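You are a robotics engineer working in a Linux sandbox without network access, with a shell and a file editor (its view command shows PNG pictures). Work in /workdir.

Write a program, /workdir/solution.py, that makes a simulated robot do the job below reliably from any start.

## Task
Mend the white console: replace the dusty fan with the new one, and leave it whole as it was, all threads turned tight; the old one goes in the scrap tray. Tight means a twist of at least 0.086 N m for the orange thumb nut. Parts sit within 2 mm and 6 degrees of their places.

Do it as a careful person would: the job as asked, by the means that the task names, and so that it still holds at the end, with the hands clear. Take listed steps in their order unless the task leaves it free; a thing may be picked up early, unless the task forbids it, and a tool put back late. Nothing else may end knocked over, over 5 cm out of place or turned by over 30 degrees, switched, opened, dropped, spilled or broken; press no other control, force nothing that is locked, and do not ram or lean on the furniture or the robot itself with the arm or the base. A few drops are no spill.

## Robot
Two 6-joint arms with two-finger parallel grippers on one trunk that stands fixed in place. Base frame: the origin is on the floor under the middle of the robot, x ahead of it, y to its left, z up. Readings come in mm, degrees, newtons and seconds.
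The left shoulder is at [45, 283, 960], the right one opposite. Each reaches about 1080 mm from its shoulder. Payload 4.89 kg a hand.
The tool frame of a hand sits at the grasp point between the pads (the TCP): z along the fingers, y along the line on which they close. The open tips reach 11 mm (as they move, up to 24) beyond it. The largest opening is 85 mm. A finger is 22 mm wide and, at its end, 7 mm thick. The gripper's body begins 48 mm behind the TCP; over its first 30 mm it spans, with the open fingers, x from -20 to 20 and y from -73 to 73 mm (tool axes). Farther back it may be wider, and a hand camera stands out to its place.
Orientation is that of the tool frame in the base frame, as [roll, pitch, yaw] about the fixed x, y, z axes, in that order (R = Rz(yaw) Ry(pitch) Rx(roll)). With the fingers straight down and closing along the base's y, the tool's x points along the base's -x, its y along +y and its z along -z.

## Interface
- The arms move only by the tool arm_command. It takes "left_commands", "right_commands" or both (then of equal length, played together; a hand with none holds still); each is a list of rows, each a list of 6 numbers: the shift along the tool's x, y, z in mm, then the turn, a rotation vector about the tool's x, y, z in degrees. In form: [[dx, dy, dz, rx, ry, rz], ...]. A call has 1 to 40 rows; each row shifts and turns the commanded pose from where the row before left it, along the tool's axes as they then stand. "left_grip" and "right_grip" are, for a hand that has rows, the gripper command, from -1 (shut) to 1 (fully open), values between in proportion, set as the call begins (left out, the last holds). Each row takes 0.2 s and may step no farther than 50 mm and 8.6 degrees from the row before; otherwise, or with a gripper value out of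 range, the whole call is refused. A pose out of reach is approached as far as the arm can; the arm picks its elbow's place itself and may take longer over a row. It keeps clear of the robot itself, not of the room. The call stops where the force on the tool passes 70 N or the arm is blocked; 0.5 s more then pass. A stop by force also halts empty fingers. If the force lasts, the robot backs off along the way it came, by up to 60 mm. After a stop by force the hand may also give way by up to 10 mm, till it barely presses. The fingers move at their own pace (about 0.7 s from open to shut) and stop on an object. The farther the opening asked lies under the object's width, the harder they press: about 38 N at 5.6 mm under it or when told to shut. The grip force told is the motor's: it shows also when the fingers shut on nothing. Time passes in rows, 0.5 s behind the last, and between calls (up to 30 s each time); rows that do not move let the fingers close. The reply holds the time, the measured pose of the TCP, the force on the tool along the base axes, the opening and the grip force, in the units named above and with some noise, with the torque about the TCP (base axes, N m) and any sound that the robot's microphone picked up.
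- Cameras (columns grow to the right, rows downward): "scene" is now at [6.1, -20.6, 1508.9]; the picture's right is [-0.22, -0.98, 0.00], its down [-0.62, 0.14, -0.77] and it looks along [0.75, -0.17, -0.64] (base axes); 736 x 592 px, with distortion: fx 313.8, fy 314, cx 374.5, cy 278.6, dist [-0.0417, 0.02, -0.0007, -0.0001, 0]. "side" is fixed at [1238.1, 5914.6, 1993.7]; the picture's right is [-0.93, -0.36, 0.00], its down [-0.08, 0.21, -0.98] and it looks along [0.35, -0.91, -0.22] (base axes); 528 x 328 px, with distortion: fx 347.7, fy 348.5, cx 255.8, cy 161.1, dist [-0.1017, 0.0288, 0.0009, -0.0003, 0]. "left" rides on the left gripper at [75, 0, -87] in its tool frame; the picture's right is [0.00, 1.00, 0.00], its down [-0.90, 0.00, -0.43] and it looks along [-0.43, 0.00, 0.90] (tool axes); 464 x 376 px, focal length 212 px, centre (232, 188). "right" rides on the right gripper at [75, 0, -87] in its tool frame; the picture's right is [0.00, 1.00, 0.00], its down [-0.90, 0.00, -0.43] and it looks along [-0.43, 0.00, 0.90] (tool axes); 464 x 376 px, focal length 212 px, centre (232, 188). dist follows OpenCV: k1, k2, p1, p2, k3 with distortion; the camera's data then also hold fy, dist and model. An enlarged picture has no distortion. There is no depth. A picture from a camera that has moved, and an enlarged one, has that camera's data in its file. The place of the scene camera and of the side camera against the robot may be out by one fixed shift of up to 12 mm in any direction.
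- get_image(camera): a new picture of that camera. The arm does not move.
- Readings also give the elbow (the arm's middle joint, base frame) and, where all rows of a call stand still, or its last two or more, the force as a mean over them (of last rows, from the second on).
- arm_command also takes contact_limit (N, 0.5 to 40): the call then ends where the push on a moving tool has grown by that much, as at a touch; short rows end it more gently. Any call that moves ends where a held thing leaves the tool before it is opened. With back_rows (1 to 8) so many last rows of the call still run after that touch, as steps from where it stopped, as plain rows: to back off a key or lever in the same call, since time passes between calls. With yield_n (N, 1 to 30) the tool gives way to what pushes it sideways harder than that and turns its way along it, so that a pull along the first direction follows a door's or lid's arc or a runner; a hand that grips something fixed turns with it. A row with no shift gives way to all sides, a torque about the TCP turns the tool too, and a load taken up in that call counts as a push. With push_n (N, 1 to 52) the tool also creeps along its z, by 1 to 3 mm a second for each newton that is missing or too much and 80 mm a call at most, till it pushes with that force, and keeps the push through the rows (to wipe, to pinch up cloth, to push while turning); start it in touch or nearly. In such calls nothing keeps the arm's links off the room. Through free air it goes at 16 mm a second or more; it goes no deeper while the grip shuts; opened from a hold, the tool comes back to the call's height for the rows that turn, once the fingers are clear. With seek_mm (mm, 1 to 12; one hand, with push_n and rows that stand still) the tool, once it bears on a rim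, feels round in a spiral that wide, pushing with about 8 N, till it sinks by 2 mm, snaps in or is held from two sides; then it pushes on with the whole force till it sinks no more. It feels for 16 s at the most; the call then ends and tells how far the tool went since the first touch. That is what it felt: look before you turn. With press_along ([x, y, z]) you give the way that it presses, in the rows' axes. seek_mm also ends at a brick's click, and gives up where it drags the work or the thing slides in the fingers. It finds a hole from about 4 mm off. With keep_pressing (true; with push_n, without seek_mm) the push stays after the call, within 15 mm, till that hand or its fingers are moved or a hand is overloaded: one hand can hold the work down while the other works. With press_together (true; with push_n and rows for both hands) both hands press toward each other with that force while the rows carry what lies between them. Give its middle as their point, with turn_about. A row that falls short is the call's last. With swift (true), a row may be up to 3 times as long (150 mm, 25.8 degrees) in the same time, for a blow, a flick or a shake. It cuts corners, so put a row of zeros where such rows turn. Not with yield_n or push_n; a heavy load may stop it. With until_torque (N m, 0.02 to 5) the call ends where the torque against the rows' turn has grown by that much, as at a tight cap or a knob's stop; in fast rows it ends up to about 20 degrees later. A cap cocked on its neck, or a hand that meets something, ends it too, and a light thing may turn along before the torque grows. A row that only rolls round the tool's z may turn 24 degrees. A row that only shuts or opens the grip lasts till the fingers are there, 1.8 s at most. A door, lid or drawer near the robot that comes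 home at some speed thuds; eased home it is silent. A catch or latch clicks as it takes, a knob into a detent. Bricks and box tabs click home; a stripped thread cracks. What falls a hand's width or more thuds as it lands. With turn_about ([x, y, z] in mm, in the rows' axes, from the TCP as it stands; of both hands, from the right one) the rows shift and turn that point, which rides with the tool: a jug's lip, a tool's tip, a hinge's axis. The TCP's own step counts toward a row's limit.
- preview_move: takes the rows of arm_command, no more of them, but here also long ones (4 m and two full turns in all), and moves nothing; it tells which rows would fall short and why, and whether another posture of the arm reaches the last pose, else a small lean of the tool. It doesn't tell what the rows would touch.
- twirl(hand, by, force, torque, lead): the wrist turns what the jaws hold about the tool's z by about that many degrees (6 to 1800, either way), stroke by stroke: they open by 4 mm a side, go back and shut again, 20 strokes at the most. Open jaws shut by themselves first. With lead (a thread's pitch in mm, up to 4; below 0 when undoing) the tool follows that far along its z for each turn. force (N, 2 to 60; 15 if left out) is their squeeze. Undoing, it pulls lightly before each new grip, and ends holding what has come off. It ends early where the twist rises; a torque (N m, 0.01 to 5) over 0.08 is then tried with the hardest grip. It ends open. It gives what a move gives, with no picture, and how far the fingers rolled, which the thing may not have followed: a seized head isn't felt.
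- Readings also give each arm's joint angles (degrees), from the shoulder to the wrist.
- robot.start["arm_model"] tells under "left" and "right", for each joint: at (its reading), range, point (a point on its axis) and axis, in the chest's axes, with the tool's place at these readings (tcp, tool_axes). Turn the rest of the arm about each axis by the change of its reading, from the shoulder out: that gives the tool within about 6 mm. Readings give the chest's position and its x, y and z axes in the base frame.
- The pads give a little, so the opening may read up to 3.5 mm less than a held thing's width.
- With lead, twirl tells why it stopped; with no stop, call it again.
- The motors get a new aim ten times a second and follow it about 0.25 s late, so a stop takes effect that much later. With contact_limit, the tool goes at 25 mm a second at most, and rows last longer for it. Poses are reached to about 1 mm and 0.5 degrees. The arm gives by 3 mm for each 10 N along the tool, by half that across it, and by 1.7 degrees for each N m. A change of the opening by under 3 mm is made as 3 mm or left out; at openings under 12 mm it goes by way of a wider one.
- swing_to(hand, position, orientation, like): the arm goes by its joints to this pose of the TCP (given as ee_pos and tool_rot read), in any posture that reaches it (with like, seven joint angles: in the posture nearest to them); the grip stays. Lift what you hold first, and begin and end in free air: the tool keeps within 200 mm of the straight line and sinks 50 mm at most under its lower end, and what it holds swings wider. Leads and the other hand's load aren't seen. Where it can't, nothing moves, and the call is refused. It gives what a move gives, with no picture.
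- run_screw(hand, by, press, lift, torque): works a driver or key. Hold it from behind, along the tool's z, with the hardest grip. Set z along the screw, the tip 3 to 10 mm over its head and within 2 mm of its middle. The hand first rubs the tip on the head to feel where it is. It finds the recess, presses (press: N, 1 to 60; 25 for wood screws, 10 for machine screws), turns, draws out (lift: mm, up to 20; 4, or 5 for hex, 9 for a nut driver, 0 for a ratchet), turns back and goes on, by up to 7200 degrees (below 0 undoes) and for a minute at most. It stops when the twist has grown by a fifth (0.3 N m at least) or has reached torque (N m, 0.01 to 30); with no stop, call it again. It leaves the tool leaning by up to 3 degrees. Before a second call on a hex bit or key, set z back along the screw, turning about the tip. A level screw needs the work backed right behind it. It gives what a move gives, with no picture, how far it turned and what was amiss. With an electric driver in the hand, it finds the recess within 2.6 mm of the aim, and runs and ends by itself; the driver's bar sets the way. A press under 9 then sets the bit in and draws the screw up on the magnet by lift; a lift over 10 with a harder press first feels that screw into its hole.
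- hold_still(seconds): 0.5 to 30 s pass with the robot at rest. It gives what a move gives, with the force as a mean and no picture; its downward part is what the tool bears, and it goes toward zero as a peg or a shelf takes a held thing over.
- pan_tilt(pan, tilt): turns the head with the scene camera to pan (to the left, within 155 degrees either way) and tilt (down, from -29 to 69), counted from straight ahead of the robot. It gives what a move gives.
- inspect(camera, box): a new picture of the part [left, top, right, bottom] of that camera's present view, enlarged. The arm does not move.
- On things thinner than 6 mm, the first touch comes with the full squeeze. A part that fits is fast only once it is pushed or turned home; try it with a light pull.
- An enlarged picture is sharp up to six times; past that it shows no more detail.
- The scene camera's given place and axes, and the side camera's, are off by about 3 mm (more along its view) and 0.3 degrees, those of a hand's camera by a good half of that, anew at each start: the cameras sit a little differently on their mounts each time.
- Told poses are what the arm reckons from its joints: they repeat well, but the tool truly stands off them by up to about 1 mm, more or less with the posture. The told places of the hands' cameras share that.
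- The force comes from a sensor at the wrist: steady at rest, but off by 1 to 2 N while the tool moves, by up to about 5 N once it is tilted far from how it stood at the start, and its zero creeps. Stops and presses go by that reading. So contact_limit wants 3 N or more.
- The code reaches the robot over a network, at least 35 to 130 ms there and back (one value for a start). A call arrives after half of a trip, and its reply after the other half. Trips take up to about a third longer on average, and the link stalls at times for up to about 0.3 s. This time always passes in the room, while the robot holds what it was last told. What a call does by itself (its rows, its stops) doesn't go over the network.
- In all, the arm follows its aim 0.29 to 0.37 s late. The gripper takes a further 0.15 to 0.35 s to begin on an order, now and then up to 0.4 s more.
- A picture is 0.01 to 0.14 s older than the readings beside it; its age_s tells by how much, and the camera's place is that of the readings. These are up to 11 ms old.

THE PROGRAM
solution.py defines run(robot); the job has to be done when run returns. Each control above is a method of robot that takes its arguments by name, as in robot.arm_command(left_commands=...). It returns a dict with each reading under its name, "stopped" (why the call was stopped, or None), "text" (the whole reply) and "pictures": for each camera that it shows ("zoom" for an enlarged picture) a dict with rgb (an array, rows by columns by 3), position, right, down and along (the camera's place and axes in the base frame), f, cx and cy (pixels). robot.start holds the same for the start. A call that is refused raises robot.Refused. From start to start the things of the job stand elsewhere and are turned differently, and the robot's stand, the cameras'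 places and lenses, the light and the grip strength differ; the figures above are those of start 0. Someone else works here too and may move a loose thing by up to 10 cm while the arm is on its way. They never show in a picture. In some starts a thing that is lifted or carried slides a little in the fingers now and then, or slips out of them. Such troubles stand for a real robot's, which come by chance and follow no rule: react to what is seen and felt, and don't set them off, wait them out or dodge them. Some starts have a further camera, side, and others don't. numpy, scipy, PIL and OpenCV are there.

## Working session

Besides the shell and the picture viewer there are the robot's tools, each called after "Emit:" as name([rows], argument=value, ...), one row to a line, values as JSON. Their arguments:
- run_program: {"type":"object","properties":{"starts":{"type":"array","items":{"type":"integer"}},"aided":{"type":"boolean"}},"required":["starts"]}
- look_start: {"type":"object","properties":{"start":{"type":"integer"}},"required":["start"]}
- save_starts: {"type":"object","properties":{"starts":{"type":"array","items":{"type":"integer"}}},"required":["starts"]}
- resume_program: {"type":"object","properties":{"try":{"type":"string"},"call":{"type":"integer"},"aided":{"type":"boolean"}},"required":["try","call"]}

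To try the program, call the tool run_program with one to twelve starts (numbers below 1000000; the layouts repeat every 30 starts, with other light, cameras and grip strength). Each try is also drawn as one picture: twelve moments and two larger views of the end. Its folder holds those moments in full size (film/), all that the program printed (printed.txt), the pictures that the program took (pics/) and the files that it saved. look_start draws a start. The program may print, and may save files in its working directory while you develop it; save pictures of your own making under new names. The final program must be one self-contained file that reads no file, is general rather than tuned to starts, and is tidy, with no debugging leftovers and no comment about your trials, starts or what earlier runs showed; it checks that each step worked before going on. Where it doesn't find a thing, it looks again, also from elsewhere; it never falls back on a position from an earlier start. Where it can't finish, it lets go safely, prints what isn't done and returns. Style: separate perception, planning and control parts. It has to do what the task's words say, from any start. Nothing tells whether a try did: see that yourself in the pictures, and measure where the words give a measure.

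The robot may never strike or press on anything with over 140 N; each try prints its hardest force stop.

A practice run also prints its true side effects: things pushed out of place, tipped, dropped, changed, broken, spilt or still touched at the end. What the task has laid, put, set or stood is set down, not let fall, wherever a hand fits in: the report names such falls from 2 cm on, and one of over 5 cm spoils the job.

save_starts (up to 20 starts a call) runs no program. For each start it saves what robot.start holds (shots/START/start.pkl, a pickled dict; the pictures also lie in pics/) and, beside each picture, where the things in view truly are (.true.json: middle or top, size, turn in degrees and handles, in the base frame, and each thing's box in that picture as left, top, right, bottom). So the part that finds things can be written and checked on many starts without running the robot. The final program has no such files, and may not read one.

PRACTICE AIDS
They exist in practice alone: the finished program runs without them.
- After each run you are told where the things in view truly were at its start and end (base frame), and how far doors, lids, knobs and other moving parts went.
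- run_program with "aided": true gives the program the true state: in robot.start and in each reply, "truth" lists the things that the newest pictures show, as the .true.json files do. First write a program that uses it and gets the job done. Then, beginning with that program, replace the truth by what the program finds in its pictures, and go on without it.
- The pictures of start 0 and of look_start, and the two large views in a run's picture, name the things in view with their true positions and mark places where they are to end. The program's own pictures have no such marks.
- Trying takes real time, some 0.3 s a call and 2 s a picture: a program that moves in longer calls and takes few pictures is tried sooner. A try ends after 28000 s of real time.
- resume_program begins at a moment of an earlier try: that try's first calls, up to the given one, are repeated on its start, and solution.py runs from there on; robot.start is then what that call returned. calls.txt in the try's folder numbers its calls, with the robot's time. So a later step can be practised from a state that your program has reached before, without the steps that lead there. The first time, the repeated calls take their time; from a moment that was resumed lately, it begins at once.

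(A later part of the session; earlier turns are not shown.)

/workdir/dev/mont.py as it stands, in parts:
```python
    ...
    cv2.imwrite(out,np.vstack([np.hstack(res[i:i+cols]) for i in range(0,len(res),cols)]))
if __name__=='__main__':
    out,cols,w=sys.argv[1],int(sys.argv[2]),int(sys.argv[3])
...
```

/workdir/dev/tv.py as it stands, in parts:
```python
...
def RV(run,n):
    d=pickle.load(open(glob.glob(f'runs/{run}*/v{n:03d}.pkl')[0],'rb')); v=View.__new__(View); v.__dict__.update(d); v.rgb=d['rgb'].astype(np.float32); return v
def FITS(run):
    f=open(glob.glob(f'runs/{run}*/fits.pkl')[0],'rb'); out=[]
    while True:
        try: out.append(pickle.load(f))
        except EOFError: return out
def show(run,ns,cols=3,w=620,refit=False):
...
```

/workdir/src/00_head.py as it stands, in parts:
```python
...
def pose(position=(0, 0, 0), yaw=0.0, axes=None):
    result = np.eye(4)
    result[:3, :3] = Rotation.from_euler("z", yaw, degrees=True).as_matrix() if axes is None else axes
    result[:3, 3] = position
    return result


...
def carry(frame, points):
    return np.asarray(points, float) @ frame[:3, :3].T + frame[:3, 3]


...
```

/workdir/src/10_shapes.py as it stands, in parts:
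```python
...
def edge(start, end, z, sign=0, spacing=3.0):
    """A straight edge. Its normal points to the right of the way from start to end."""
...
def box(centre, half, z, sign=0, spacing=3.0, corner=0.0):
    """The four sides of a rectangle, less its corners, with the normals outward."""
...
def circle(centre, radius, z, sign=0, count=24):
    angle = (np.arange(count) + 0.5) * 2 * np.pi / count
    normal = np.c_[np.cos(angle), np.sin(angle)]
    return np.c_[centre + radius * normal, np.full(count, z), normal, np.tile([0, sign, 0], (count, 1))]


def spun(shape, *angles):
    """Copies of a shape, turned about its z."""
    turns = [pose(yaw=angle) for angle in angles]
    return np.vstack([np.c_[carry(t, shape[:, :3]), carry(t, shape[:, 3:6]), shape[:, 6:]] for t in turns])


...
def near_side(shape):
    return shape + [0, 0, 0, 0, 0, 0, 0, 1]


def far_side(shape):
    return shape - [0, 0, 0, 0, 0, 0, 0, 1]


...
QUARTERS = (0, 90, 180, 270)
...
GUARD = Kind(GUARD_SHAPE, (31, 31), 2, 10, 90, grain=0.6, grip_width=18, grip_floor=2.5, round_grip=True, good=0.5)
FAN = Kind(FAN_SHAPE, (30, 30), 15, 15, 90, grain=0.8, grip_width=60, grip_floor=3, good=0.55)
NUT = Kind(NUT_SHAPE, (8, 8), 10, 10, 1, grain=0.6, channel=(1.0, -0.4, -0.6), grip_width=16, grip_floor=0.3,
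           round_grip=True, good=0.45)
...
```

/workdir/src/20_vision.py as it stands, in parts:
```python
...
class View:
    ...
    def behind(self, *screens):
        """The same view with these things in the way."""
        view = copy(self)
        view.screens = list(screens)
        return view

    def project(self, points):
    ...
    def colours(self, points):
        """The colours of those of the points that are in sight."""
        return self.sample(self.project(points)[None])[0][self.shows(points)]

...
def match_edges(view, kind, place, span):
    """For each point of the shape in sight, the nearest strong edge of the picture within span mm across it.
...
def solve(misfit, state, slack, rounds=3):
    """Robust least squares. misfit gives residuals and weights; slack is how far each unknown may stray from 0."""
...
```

```bash
cd /workdir && sed -n '/^lower_into_seat new fan/,/^put_back guard/p' runs/017_start1/log.txt | cut -c1-140 | grep -v "view\|TRUE" ; sed -n '/view 30/,/^!! measure_held/p' runs/017_start1/log.txt | cut -c1-150 | grep -v "view\|TRUE"; python3 -c "
exec(open('dev/tv.py').read())
show('017',[8,22,30,33,35,19])"
```

```text
lower_into_seat new fan t337 #177
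  #178 t339  n7 {} [ 0.75  0.79 51.91] y0.01 t0.24 j63 F [0.4, 0.7, -1.0] Tz 0.0 w 60.0 43.9 
measure_held  t339 #179
    fit v22 FAN [ 0.38  0.31 29.07] y0.18 t0.17 vs guess [-0.05  0.13  0.51  0.01 -0.01  0.13] q [0.76] seen 0.75 0.0s
    held [-0.37  0.13  0.29  0.04 -0.31  0.09]
    fit v21 CONSOLE [ 0.25 -0.33 -0.08] y0.01 t0.05 vs guess [ 0.25 -0.33 -0.08 -0.    0.05  0.01] q [0.97] seen 0.84 0.1s
  #181 t340  n1 {} [-0.09  0.06  7.49] y0.10 t0.20 j63 F [0.8, 1.0, -0.9] Tz 0.02 w 60.0 44.2 
  #182 t342  n3 {} [ 0.75 -0.65  7.19] y-0.40 t0.20 j64 F [0.4, 0.5, -1.5] Tz 0.01 w 60.0 43.7 
  #183 t343  n3 {} [ 0.83 -0.58  6.89] y-0.00 t0.27 j63 F [0.4, 0.8, -0.9] Tz 0.02 w 60.0 44.4 
  #184 t344  n3 {} [-0.16  0.27  6.99] y-0.30 t0.20 j64 F [0.7, 0.4, -1.0] Tz 0.0 w 60.0 43.6 
  #185 t346  n3 {} [ 0.97 -0.02  6.69] y0.30 t0.20 j63 F [0.9, 0.6, -1.8] Tz -0.01 w 60.0 44.2 
  #186 t347  n8 {'_limit': 4.0} [ 0.48 -0.1  -3.91] y0.20 t0.20 j63 F [0.8, 0.8, -1.3] Tz 0.01 w 60.0 44.3 stopped in row 5 touch
  #187 t348  n1 {} [ 1.67 -0.3   7.59] y-0.30 t0.60 j63 F [0.5, 0.7, -1.4] Tz 0.01 w 60.0 43.7 
  #188 t349  n3 {} [0.68 0.13 7.99] y0.10 t0.50 j63 F [0.6, 0.6, -1.2] Tz -0.01 w 60.0 44.1 
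  #189 t351  n3 {} [ 1.32 -0.23  7.69] y-0.20 t0.50 j63 F [0.2, 0.7, -1.4] Tz -0.01 w 60.0 44.5 
  #190 t352  n8 {'_limit': 4.0} [ 0.83 -0.16  3.89] y-0.20 t0.50 j63 F [0.5, 1.0, -1.7] Tz 0.02 w 60.0 44.7 stopped in row 3 touch
  #191 t353  n1 {} [1.75 0.76 7.39] y-0.20 t0.50 j63 F [0.7, 0.5, -1.1] Tz 0.0 w 60.0 44.6 
  #192 t354  n3 {} [0.33 0.34 8.29] y-0.10 t0.26 j63 F [0.6, 0.4, -1.7] Tz 0.01 w 60.0 43.9 
  #193 t355  n3 {} [0.33 0.77 8.09] y-0.20 t0.26 j63 F [0.8, 0.6, -0.9] Tz -0.01 w 60.0 44.0 
  #194 t357  n3 {} [1.18 0.34 8.19] y0.20 t0.16 j63 F [0.4, 0.8, -1.0] Tz 0.02 w 60.0 44.3 
  #195 t358  n3 {} [0.76 0.06 7.79] y-0.30 t0.20 j63 F [0.7, 0.8, -0.8] Tz 0.01 w 60.0 44.3 
  #196 t360  n8 {'_limit': 4.0} [  0.63   0.44 -19.01] y-0.30 t0.20 j64 F [0.9, 1.0, 0.5] Tz 0.01 w 60.0 44.1 stopped in row 8 touch
  #197 t362  n3 {'_limit': 8} [  0.56   0.51 -19.01] y-0.30 t0.26 j63 F [0.5, 0.9, -0.1] Tz 0.01 w 60.0 44.5 stopped in row 3 touch
  #198 t363  n1 {'t_grip': 0.6} [  0.56   0.51 -18.91] y-0.30 t0.20 j64 F [0.2, 0.8, -0.3] Tz 0.0 w 68.8 0.2 
  #199 t365  n2 {'t_grip': 1.0} [ 0.16  0.12 49.49] y0.20 t0.16 j63 F [0.7, 0.9, -0.6] Tz 0.01 w 85.2 0.0 
    fit v23 CONSOLE [-0.16  0.28  0.1 ] y-0.01 t0.08 vs guess [-0.16  0.28  0.1  -0.   -0.08 -0.01] q [1.0] seen 0.96 0.1s
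    fit v24 FAN [  0.46   0.14 -41.76] y-0.23 t0.02 vs guess [ 0.46  0.14  0.24  0.   -0.02 -0.23] q [0.91, 0.4, 0.23] seen 0.78 0.1s
put_back guard t365 #201
    fit v30 GUARD [-0.72  0.01 22.57] y0.57 t0.46 vs guess [-0.59  0.33  0.1   0.08  0.17  0.31] q [0.6] seen 0.58 0.0s
    held [-1.18  0.33 -0.05  0.01 -0.04  0.21]
    fit v29 CONSOLE [-0.47  0.35  0.04] y0.01 t0.00 vs guess [-0.47  0.35  0.04  0.    0.    0.01] q [0.99] seen 0.65 0.1s
  #224 t391  n1 {} [ 1.26  0.14 13.45] y-0.20 t0.25 j64 F [1.1, 0.6, -1.1] Tz 0.02 w 17.6 45.2 
  #225 t392  n3 {} [ 1.12  0.28 13.35] y-0.40 t0.25 j64 F [0.8, 0.3, -0.8] Tz 0.02 w 17.6 44.4 
  #226 t393  n3 {} [ 0.62 -0.64 13.65] y-0.20 t0.35 j64 F [0.3, 0.5, -0.6] Tz 0.0 w 17.6 44.5 
  #227 t394  n3 {} [ 1.05 -0.36 13.35] y-0.20 t0.37 j64 F [0.1, 0.8, -1.2] Tz -0.01 w 17.6 45.3 
  #228 t396  n4 {'_limit': 4.0} [ 1.39 -0.73  1.05] y-0.20 t0.35 j64 F [0.8, 0.7, -0.1] Tz 0.0 w 17.6 44.7 stopped in row 4 touch
  #229 t397  n3 {'_limit': 8} [ 1.32 -0.66  1.05] y-0.20 t0.35 j64 F [0.6, 0.6, 0.6] Tz 0.0 w 17.6 44.7 stopped in row 3 touch
  #230 t399  n1 {'t_grip': -0.39} [ 1.32 -0.66  1.05] y-0.20 t0.35 j64 F [0.9, 0.6, -0.6] Tz 0.0 w 26.4 0.1 
  #231 t400  n2 {'t_grip': 1.0} [ 0.73  0.34 49.95] y-0.20 t0.18 j64 F [0.4, 0.9, -1.2] Tz 0.01 w 85.2 0.0 
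    fit v31 CONSOLE [ 0.23 -0.38  0.02] y0.00 t0.01 vs guess [ 0.23 -0.38  0.02  0.   -0.01  0.  ] q [1.0] seen 0.96 0.1s
    fit v32 GUARD [  0.57  -0.42 -27.24] y-0.22 t0.52 vs guess [ 0.57 -0.42 -0.24 -0.02 -0.52 -0.22] q [0.78, 0.37, 0.33] seen 1.00 0.1s
put_back second nut t400 #233
take second nut t400 #233
find second nut t400 #233
  #234 t402  n7 {'t_grip': 1.0} [-311.84   -3.44   51.45] y0.09 t0.11 j85 F [0.2, 0.2, -0.7] Tz 0.01 w 85.2 0.1 
    fit v33 NUT [-312.2    -2.48  -67.1 ] y0.01 t3.11 vs guess [-0.11  0.02  0.59  0.13 -3.17  0.01] q [0.9, 0.34, 0.13] seen 0.77 0.0s
    fit v33 NUT [-312.21   -2.49  -67.07] y0.54 t3.19 vs guess [-0.11  0.01  0.63  0.03 -3.25  0.54] q [0.92, 0.92, 0.91, 0.91] seen 0.77 0.2s
close_on second nut t402 #235
  #236 t404  n2 {'t_grip': -0.36} [-313.11   -2.5   -27.75] y0.19 t0.37 j85 F [0.7, 0.5, -0.5] Tz 0.01 w 26.8 0.0 
  #237 t405  n3 {} [-311.98   -1.8   -27.45] y-0.11 t0.26 j85 F [0.2, 0.3, -0.5] Tz 0.0 w 26.8 0.0 
  #238 t406  n3 {} [-312.48   -3.    -27.45] y0.09 t0.26 j85 F [-0.2, 0.3, -0.9] Tz 0.01 w 27.1 0.1 
  #239 t408  n3 {} [-311.84   -2.22  -27.05] y-0.21 t0.26 j85 F [-0.2, -0.1, -0.1] Tz 0.01 w 27.1 0.1 
  #240 t409  n3 {} [-311.98   -2.79  -27.35] y0.09 t0.26 j85 F [-0.5, 0.7, -0.5] Tz 0.01 w 26.8 0.1 
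  #241 t411  n4 {'_limit': 6} [-311.93   -2.6   -41.95] y0.09 t0.26 j85 F [0.9, 0.7, -0.2] Tz 0.02 w 26.8 0.0 
  #242 t412  n1 {'t_grip': -1.0} [-312.     -2.67  -41.85] y0.09 t0.26 j85 F [0.8, 0.7, -0.2] Tz 0.01 w 14.8 45.1 
    held [-0.09  0.    0.38 -0.1  -0.2  -0.09]
  #243 t413  n2 {'_limit': 12} [-311.92   -2.59  -37.65] y0.09 t0.26 j85 F [0.1, 0.4, -0.7] Tz 0.02 w 14.8 44.9 
  #244 t414  n2 {} [-312.47   -2.38   50.05] y0.09 t0.26 j85 F [0.9, 0.5, -0.9] Tz 0.01 w 14.8 44.3 
lower_into_seat second nut t414 #244
  #245 t416  n8 {} [26.28 25.42 50.37] y0.19 t0.26 j62 F [0.6, 0.8, -1.2] Tz 0.0 w 14.8 45.0 
measure_held  t416 #246
    fit v35 NUT [26.   25.68 24.5 ] y1.65 t0.06 vs guess [ 0.18  0.36 -0.08  0.06 -0.06  1.58] q [0.41] seen 0.65 0.0s
    fit v35 NUT [30.42 25.41 19.79] y0.08 t6.14 vs guess [ 4.6   0.09 -4.78 -0.07 -6.21  0.01] q [0.8, 0.78, 0.78, 0.34] seen 0.67 0.1s
!! measure_held Mishap the second nut is not to be made out in the fingers
```

View /workdir/dev/t.png

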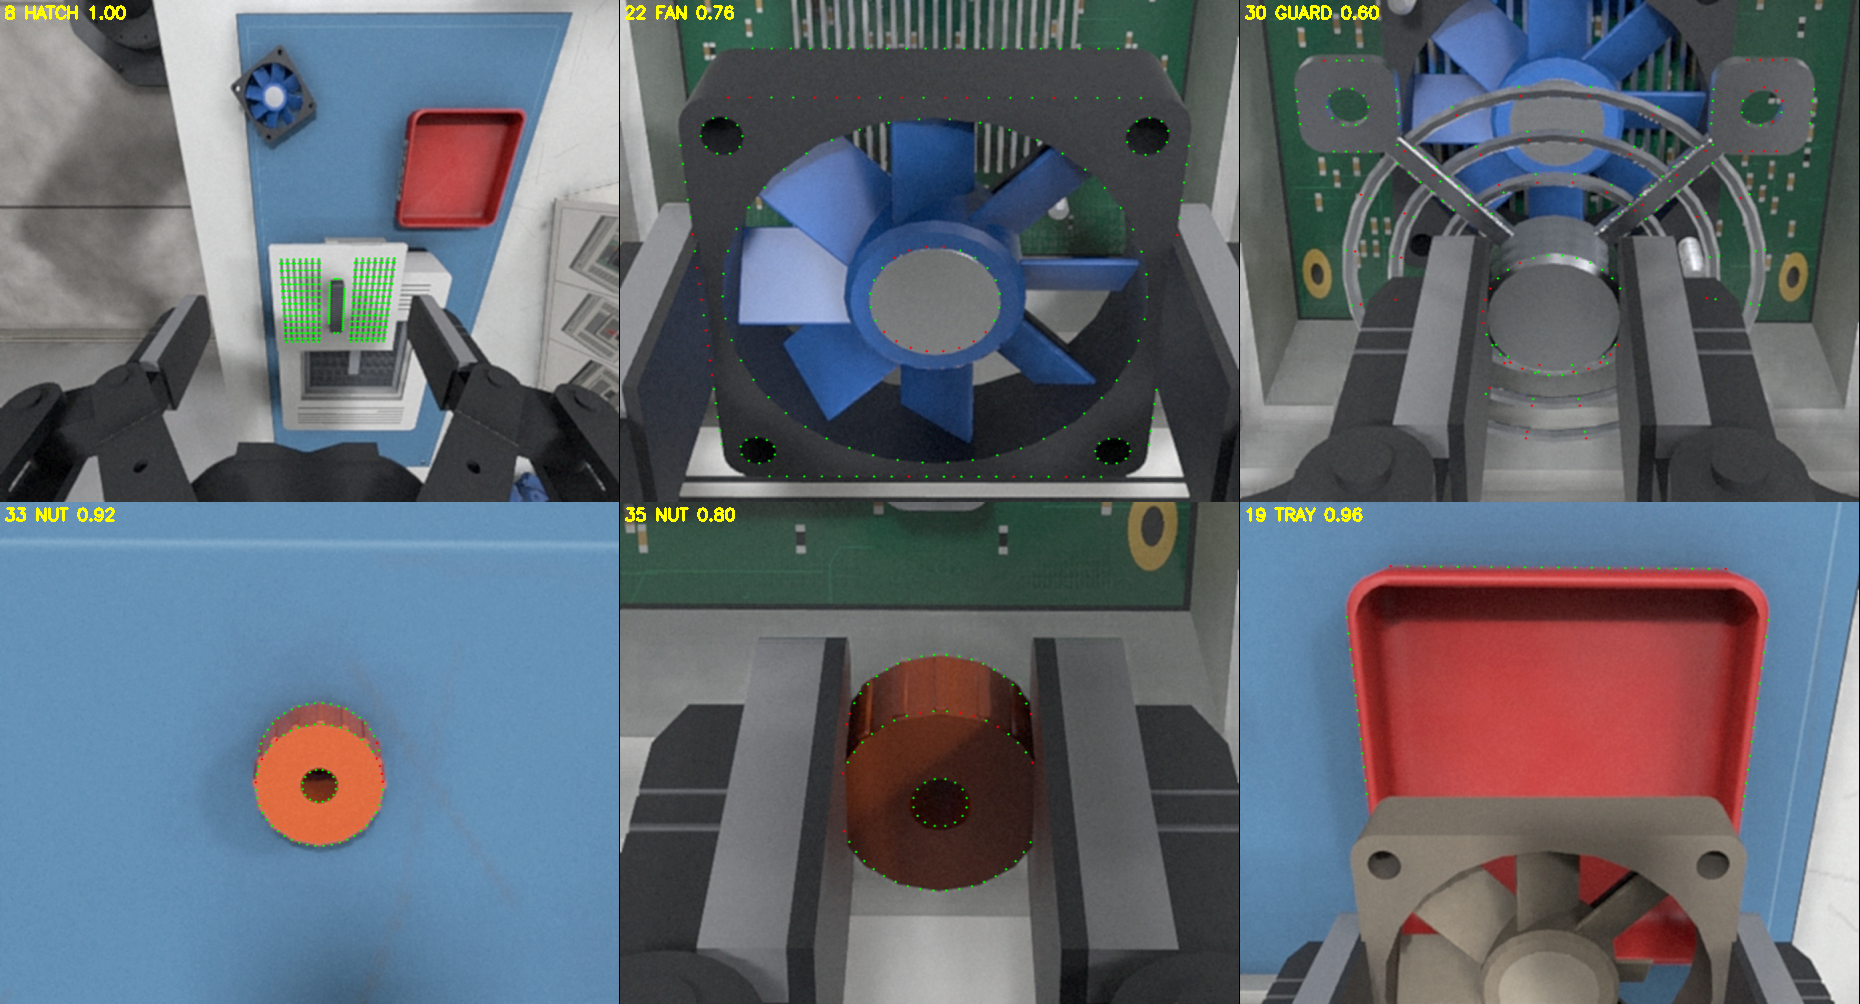

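```bash
cd /workdir && cat > /tmp/t8.py <<'EOF'
exec(open('dev/tv.py').read())
from dataclasses import replace
def tune(kind,name,make,p0,cases,span=0.9):
    """fit the parameters of one group of edges, at fixed poses"""
    p=np.array(p0,float)
    for sp in (span,span*.7,span*.5):
        ms=[]
        for v,place in cases:
            sh=make(*p); k=replace(kind,shape=sh); m=match_edges(v,k,place,sp)
            idx=[int(np.argmin(np.abs(sh[:,:3]-x).sum(1))) for x in m[0]]; ms.append((idx,m))
        def mis(s):
            sh=make(*(p+s))
            r=[((v.project(carry(pl,sh[idx,:3]))-m[1])*m[2]).sum(1) for (v,pl),(idx,m) in zip(cases,ms)]
            return np.concatenate(r),np.concatenate([m[3] for _,m in ms])
        p=p+solve(mis,np.zeros(len(p)),np.full(len(p),2.0),5)
    r,w=mis(np.zeros(len(p))); 
    print(name,p0,'->',p,'n',int((w>0).sum()),'/',len(w))
def fitted(run,n,i=0):
    f=[f for f in FITS(run) if f[0]==n][i]; return RV(run,n).behind(),f[5][0][0]
if __name__=='__main__':
    v=RV('017',35).behind(); held=(v,v.tool@v.held@pose((0.18,0.36,0)))
    v,p=fitted('017',33); park=(v,pose((*p[:2,3],v.console[2,3]-68)))
    cases=[fitted('013',10),fitted('013',12),fitted('017',12),fitted('017',14)]
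    for nm,cs in (('seat',cases),('park',[park]),('held',[held])):
        tune(NUT,nm+' top',lambda r,z:circle((0,0),r,z,-1,48),(7.9,10),cs)
        tune(NUT,nm+' hole',lambda r,z:circle((0,0),r,z,1,24),(2.1,10),cs)
        tune(NUT,nm+' bottom',lambda z:near_side(circle((0,0),7.9,z,-1,48)),(0.5,),cs,1.2)
    cs=[fitted('013',14),fitted('017',16),fitted('017',25),fitted('017',28),fitted('017',30),fitted('017',32)]
    for r in (15,21,27):
        tune(GUARD,'ring',lambda r,h,z:np.vstack([circle((0,0),r+s*h,z,0,40) for s in(-1,1)]),(r,0.6,1.2),cs,0.6)
    tune(GUARD,'knob far',lambda r,z:far_side(circle((0,0),r,z,0,40)),(9,10),cs)
    tune(GUARD,'knob near',lambda r,z:near_side(circle((0,0),r,z,0,40)),(9,10),cs)
    tune(GUARD,'spoke',lambda h,z:spun(np.vstack([edge((12,h),(27,h),z,0,2),edge((12,-h),(27,-h),z,0,2)]),45,135,225,315),(1.5,2),cs,0.6)
    tune(GUARD,'hole',lambda r,z:spun(circle((25,25),r,z,0,12),*QUARTERS),(2.5,2),cs)
    tune(GUARD,'tab far',lambda h,z:far_side(spun(box((25,25),(h,h),z,0,1.5,h-3),*QUARTERS)),(6,2),cs)
    tune(GUARD,'tab near',lambda h,z:near_side(spun(box((25,25),(h,h),z,0,1.5,h-3),*QUARTERS)),(6,1),cs,1.2)
    cs=[fitted('013',16),fitted('017',18),fitted('017',20),fitted('017',22),fitted('017',24)]
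    tune(FAN,'hub',lambda r,z:circle((0,0),r,z,0,40),(8.5,13.5),cs)
    tune(FAN,'ring',lambda r,z:circle((0,0),r,z,0,40),(27.3,15),cs)
    tune(FAN,'hole',lambda r,z:spun(circle((25,25),r,z,1,12),*QUARTERS),(2.45,15),cs)
    v=RV('017',22).behind(); print(v.colours(carry(v.tool@v.held,circle((0,0),12,12)[:,:3])).mean(0))
    v=RV('017',35).behind(); print(v.colours(carry(v.tool@v.held,circle((0,0),5,10)[:,:3]))[::4])
EOF
python3 /tmp/t8.py
```

```text
seat top (7.9, 10) -> [8.01 9.93] n 189 / 192
seat hole (2.1, 10) -> [2.3  9.84] n 96 / 96
seat bottom (0.5,) -> [1.6] n 89 / 89
park top (7.9, 10) -> [8.03 9.11] n 45 / 48
park hole (2.1, 10) -> [2.27 9.14] n 24 / 24
park bottom (0.5,) -> [0.39] n 22 / 22
held top (7.9, 10) -> [7.93 9.84] n 32 / 38
held hole (2.1, 10) -> [1.98 9.49] n 23 / 24
held bottom (0.5,) -> [1.98] n 18 / 19
ring (15, 0.6, 1.2) -> [14.91  0.52  1.94] n 407 / 438
ring (21, 0.6, 1.2) -> [20.91  0.5   1.84] n 435 / 455
ring (27, 0.6, 1.2) -> [26.88  0.5   1.78] n 420 / 454
knob far (9, 10) -> [9.03 9.36] n 120 / 129
knob near (9, 10) -> [9.02 9.53] n 104 / 107
spoke (1.5, 2) -> [1.5  1.87] n 345 / 352
hole (2.5, 2) -> [2.47 2.05] n 256 / 264
tab far (6, 2) -> [6.18 1.68] n 174 / 176
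tab near (6, 1) -> [6.02 1.83] n 175 / 176
hub (8.5, 13.5) -> [ 8.49 13.98] n 200 / 200
ring (27.3, 15) -> [27.25 15.01] n 200 / 200
hole (2.45, 15) -> [ 2.48 15.01] n 215 / 240
[ 31.77  55.9  101.3 ]
[[46.16 24.28 17.47]
 [33.56 17.06 14.03]
 [35.68 17.08 13.08]
 [68.02 26.14 15.76]
 [69.4  28.   14.  ]
 [54.29 24.33 17.99]]
```

```bash
cd /workdir && ls -la . src dev && cat dev/build.sh && cat src/00_head.py src/10_shapes.py
```

```text
.:
total 100
drwxr-xr-x  9 agent agent  4096 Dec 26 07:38 .
drwxr-xr-x 22 root  root   4096 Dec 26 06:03 ..
drwxr-xr-x  2 agent agent  4096 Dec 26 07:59 __pycache__
drwxr-xr-x  4 agent agent  4096 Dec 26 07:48 dev
drwxr-xr-x  2 agent agent  4096 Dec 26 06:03 pics
drwxr-xr-x 18 agent agent  4096 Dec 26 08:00 runs
drwxr-xr-x 32 agent agent  4096 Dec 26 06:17 shots
-rw-r--r--  1 agent agent 65099 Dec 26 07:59 solution.py
drwxr-xr-x  2 agent agent  4096 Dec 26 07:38 src
drwxr-xr-x  3 agent agent  4096 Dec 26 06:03 start0

dev:
total 11152
drwxr-xr-x 4 agent agent    4096 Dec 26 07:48 .
drwxr-xr-x 9 agent agent    4096 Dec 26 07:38 ..
-rwxr-xr-x 1 agent agent     216 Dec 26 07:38 build.sh
-rw-r--r-- 1 agent agent     778 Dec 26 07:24 cal.pkl
-rw-r--r-- 1 agent agent    4597 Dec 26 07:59 debug.py
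drwxr-xr-x 2 agent agent    4096 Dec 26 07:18 g12
drwxr-xr-x 2 agent agent    4096 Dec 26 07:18 g18
-rw-r--r-- 1 agent agent    1809 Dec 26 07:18 geo.py
-rwxr-xr-x 1 agent agent     221 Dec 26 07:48 lg
-rw-r--r-- 1 agent agent    5516 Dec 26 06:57 lib0.py
-rw-r--r-- 1 agent agent     871 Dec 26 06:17 mont.py
-rw-r--r-- 1 agent agent 3502651 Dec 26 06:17 scenes0.png
-rw-r--r-- 1 agent agent 3646642 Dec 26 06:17 scenes1.png
-rw-r--r-- 1 agent agent 1774166 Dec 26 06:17 scenes2.png
-rw-r--r-- 1 agent agent 2426819 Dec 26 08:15 t.png
-rw-r--r-- 1 agent agent    2128 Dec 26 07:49 tv.py

src:
total 80
drwxr-xr-x 2 agent agent  4096 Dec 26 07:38 .
drwxr-xr-x 9 agent agent  4096 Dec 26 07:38 ..
-rw-r--r-- 1 agent agent  2464 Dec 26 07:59 00_head.py
-rw-r--r-- 1 agent agent  7121 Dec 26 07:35 10_shapes.py
-rw-r--r-- 1 agent agent 12574 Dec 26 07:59 20_vision.py
-rw-r--r-- 1 agent agent  5563 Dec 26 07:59 30_spot.py
-rw-r--r-- 1 agent agent  6548 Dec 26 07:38 40_plan.py
-rw-r--r-- 1 agent agent  6373 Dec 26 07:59 50_arm.py
-rw-r--r-- 1 agent agent 19859 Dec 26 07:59 60_job.py
#!/bin/sh
cd /workdir
cat src/[0-9]*.py > solution.py
[ "$1" = clean ] || cat dev/debug.py >> solution.py
python3 -m py_compile solution.py && python3 -m pyflakes solution.py 2>/dev/null | head -20
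wc -l solution.py
"""Replace the dusty fan of the white console.

From the top down the console holds a hatch, a dust filter, two thumb nuts, a wire guard and the fan,
which sits on two studs. The right hand takes these out one by one, lays them on free spots, puts the
old fan in the scrap tray, and builds the stack up again round the new fan.

Lengths are in mm and angles in degrees. A pose is a 4 x 4 matrix in the base frame.
"""
from copy import copy
from dataclasses import dataclass
from itertools import product

import cv2
import numpy as np
from scipy.spatial.transform import Rotation

UP = np.array([0.0, 0.0, 1.0])


# ======================================================================================================
# Poses
# ======================================================================================================

def pose(position=(0, 0, 0), yaw=0.0, axes=None):
    result = np.eye(4)
    result[:3, :3] = Rotation.from_euler("z", yaw, degrees=True).as_matrix() if axes is None else axes
    result[:3, 3] = position
    return result


def twist(step):
    """The pose of a shift and a rotation vector, six numbers in all."""
    return pose(step[:3], axes=Rotation.from_rotvec(step[3:], degrees=True).as_matrix())


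def untwist(frame):
    return np.r_[frame[:3, 3], Rotation.from_matrix(frame[:3, :3]).as_rotvec(degrees=True)]


def inverse(frame):
    return pose(-frame[:3, :3].T @ frame[:3, 3], axes=frame[:3, :3].T)


def carry(frame, points):
    return np.asarray(points, float) @ frame[:3, :3].T + frame[:3, 3]


def raised(frame, height):
    return pose(frame[:3, 3] + height * UP, axes=frame[:3, :3])


def at_height(frame, z):
    return raised(frame, z - frame[2, 3])


def yaw_of(frame):
    return float(np.degrees(np.arctan2(frame[1, 0], frame[0, 0])))


def tilt_of(frame):
    """How far the frame's z stands from the vertical, up or down."""
    return float(np.degrees(np.arccos(min(1.0, abs(frame[2, 2])))))


def levelled(frame):
    return pose(frame[:3, 3], yaw_of(frame))


def apart(a, b):
    """The distance of two poses, seen from above."""
    return float(np.linalg.norm(a[:2, 3] - b[:2, 3]))


def wrap(angle, period=360.0):
    return (angle + period / 2) % period - period / 2


def turned_near(frame, yaw, period):
    """The pose, among those that look alike every period degrees, whose yaw is nearest to the given one."""
    return frame @ pose(yaw=period * round(wrap(yaw - yaw_of(frame)) / period))


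# ======================================================================================================
# Perception: what the things look like
# ======================================================================================================
# A shape is a set of points on a thing's edges, one row each: position (3), the normal in the plane of
# the edge (3), a sign (1 if the normal points to the brighter side, -1 to the darker, 0 if unknown) and
# a side (1 if the edge shows only where its normal points toward the camera, -1 only away from it).

def edge(start, end, z, sign=0, spacing=3.0):
    """A straight edge. Its normal points to the right of the way from start to end."""
    start, end = np.array(start, float), np.array(end, float)
    length = np.linalg.norm(end - start)
    count = max(1, round(length / spacing))
    way = (end - start) / length
    xy = start + np.outer((np.arange(count) + 0.5) / count * length, way)
    return np.c_[xy, np.tile([z, way[1], -way[0], 0.0, sign, 0], (count, 1))]


def box(centre, half, z, sign=0, spacing=3.0, corner=0.0):
    """The four sides of a rectangle, less its corners, with the normals outward."""
    (x, y), (a, b) = centre, half
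    c, d = a - corner, b - corner
    return np.vstack([edge((x - c, y - b), (x + c, y - b), z, sign, spacing),
                      edge((x + a, y - d), (x + a, y + d), z, sign, spacing),
                      edge((x + c, y + b), (x - c, y + b), z, sign, spacing),
                      edge((x - a, y + d), (x - a, y - d), z, sign, spacing)])


def circle(centre, radius, z, sign=0, count=24):
    angle = (np.arange(count) + 0.5) * 2 * np.pi / count
    normal = np.c_[np.cos(angle), np.sin(angle)]
    return np.c_[centre + radius * normal, np.full(count, z), normal, np.tile([0, sign, 0], (count, 1))]


def spun(shape, *angles):
    """Copies of a shape, turned about its z."""
    turns = [pose(yaw=angle) for angle in angles]
    return np.vstack([np.c_[carry(t, shape[:, :3]), carry(t, shape[:, 3:6]), shape[:, 6:]] for t in turns])


def lifted(shape, height):
    return shape + [0, 0, height, 0, 0, 0, 0, 0]


def near_side(shape):
    return shape + [0, 0, 0, 0, 0, 0, 0, 1]


def far_side(shape):
    return shape - [0, 0, 0, 0, 0, 0, 0, 1]


@dataclass(eq=False)
class Kind:
    """A sort of thing. Its frame sits in the middle of its underside."""
    shape: np.ndarray
    half: tuple             # half of its length and of its width
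    face: float             # the height of the face that holds most of the shape
    height: float
    period: float           # it looks the same after a turn by this much
    grain: float = 1.0      # the size of a pixel in a search for it
    blur: float = 0.0       # texture finer than this is no edge
    channel: tuple = (0.3, 0.5, 0.2)    # the mix of red, green and blue to which the signs apply
    grip_width: float = 0.0
    grip_floor: float = 0.0             # the height down to which the finger tips may reach
    round_grip: bool = False
    good: float = 0.7                   # the least quality of a true fit

    @property
    def radius(self):
        return float(np.hypot(*self.half))

    @property
    def body(self):
        """A box round the thing, with its low and its high corner."""
        return np.array([[(-self.half[0], -self.half[1], 0), (*self.half, self.face)]], float)

    @property
    def corners(self):
        return np.array(list(product(*zip(*self.body[0]))))


STUD_PITCH = 25.0           # the studs stand this far from the middle along both of the console's axes
QUARTERS = (0, 90, 180, 270)

CONSOLE_VENTS = spun(np.vstack([box((80 + 6 * i, 0), (1.0, 70), 0, 1, 10, 0.5) for i in range(6)]), 0, 180)
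HATCH_VENTS = spun(np.vstack([box((0, 18 + 6 * i), (52, 1.2), 6, 1, 8, 0.7) for i in range(7)]), 0, 180)
HATCH_SHAPE = np.vstack([HATCH_VENTS, far_side(box((0, 0), (29.6, 6.7), 17, 1, 3, 3)),
                         near_side(box((0, 0), (30, 7), 6.5, 1, 3, 3))])
FILTER_SHAPE = np.vstack([box((0, 0), (53.5, 53.5), 6, 1, 5, 2), box((0, 0), (59.5, 59.5), 6, 0, 6, 2),
                          box((0, 0), (22, 6), 14, -1, 3, 1)])
FAN_SHAPE = np.vstack([box((0, 0), (30, 30), 15, 0, 2.5, 5), circle((0, 0), 27.3, 15, 0, 48),
                       spun(circle((25, 25), 2.45, 15, 1, 10), *QUARTERS), circle((0, 0), 8.5, 13.5, 0, 24),
                       near_side(box((0, 0), (30, 30), 0, 0, 2.5, 5))])
GUARD_SHAPE = np.vstack([spun(np.vstack([box((25, 25), (6, 6), 2, 0, 1.5, 3), circle((25, 25), 2.5, 2, 0, 10)]),
                              *QUARTERS),
                         spun(np.vstack([edge((12, 1.5), (27, 1.5), 2, 0, 2), edge((12, -1.5), (27, -1.5), 2, 0, 2)]),
                              45, 135, 225, 315),
                         *[circle((0, 0), r + side, 1.2, 0, 20) for r in (15, 21, 27) for side in (-0.6, 0.6)],
                         circle((0, 0), 9, 10, 0, 32)])
NUT_SHAPE = np.vstack([circle((0, 0), 7.9, 10, -1, 48), circle((0, 0), 2.1, 10, 1, 16),
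                       near_side(circle((0, 0), 7.9, 0, -1, 48))])
TRAY_SHAPE = box((0, 0), (57.5, 52.5), 25, -1, 4, 10)

HATCH = Kind(HATCH_SHAPE, (65, 65), 6, 18, 180, grip_width=14, grip_floor=6)
FILTER = Kind(FILTER_SHAPE, (59.5, 59.5), 6, 14, 180, blur=0.7, grip_width=12, grip_floor=6, good=0.55)
GUARD = Kind(GUARD_SHAPE, (31, 31), 2, 10, 90, grain=0.6, grip_width=18, grip_floor=2.5, round_grip=True, good=0.5)
FAN = Kind(FAN_SHAPE, (30, 30), 15, 15, 90, grain=0.8, grip_width=60, grip_floor=3, good=0.55)
NUT = Kind(NUT_SHAPE, (8, 8), 10, 10, 1, grain=0.6, channel=(1.0, -0.4, -0.6), grip_width=16, grip_floor=0.3,
           round_grip=True, good=0.45)
TRAY = Kind(TRAY_SHAPE, (57.5, 52.5), 25, 25, 180, grain=1.5, channel=(1.0, -0.6, -0.4))

# The console's frame sits in the middle of its top, with x along its length. Heights count from there.
CONSOLE = Kind(np.vstack([CONSOLE_VENTS, box((0, 0), (65.5, 65.5), 0, 1, 5, 3)]), (125, 90), 0, 0, 180)
CLOSED_CONSOLE = Kind(np.vstack([CONSOLE_VENTS, lifted(HATCH_SHAPE, -6)]), (125, 90), 0, 12, 180)
HATCH_SEAT, FILTER_SEAT, NUT_SEAT, GUARD_SEAT, FAN_SEAT = -6.0, -18.0, -25.0, -27.0, -42.0
STUD_TOP, BOARD_TOP, BENCH_TOP = -17.0, -68.0, -78.0
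TRAY_FLOOR = 4.0
CONSOLE_BODY = np.array([[(-128, -93, -68), (128, 93, 1)]], float)


def tip_reach(opening):
    """How far the finger tips stand out beyond the TCP."""
    return float(np.interp(opening, [0, 14, 26, 40, 60, 70, 85], [24.2, 24.4, 23.8, 22.2, 18.8, 16.1, 11.0]))


def gripper_boxes(opening):
    """The hand as boxes in the tool frame, each with its low and its high corner."""
    inner, tip = opening / 2, tip_reach(opening)
    finger = [[(-11.5, inner, tip - 39), (11.5, inner + 8, tip)],
              [(-8, inner + 6, tip - 50), (8, inner + 15, tip - 14)],
              [(-14, inner + 5, tip - 55), (14, inner + 26, tip - 31)],
              [(-20, min(inner + 2, 30), -75), (20, min(inner + 40, 73), tip - 42)]]
    other = [[(low[0], -high[1], low[2]), (high[0], -low[1], high[2])] for low, high in finger]
    return np.array(finger + other + [[(-30, -42, -150), (30, 42, -62)]], float)
```

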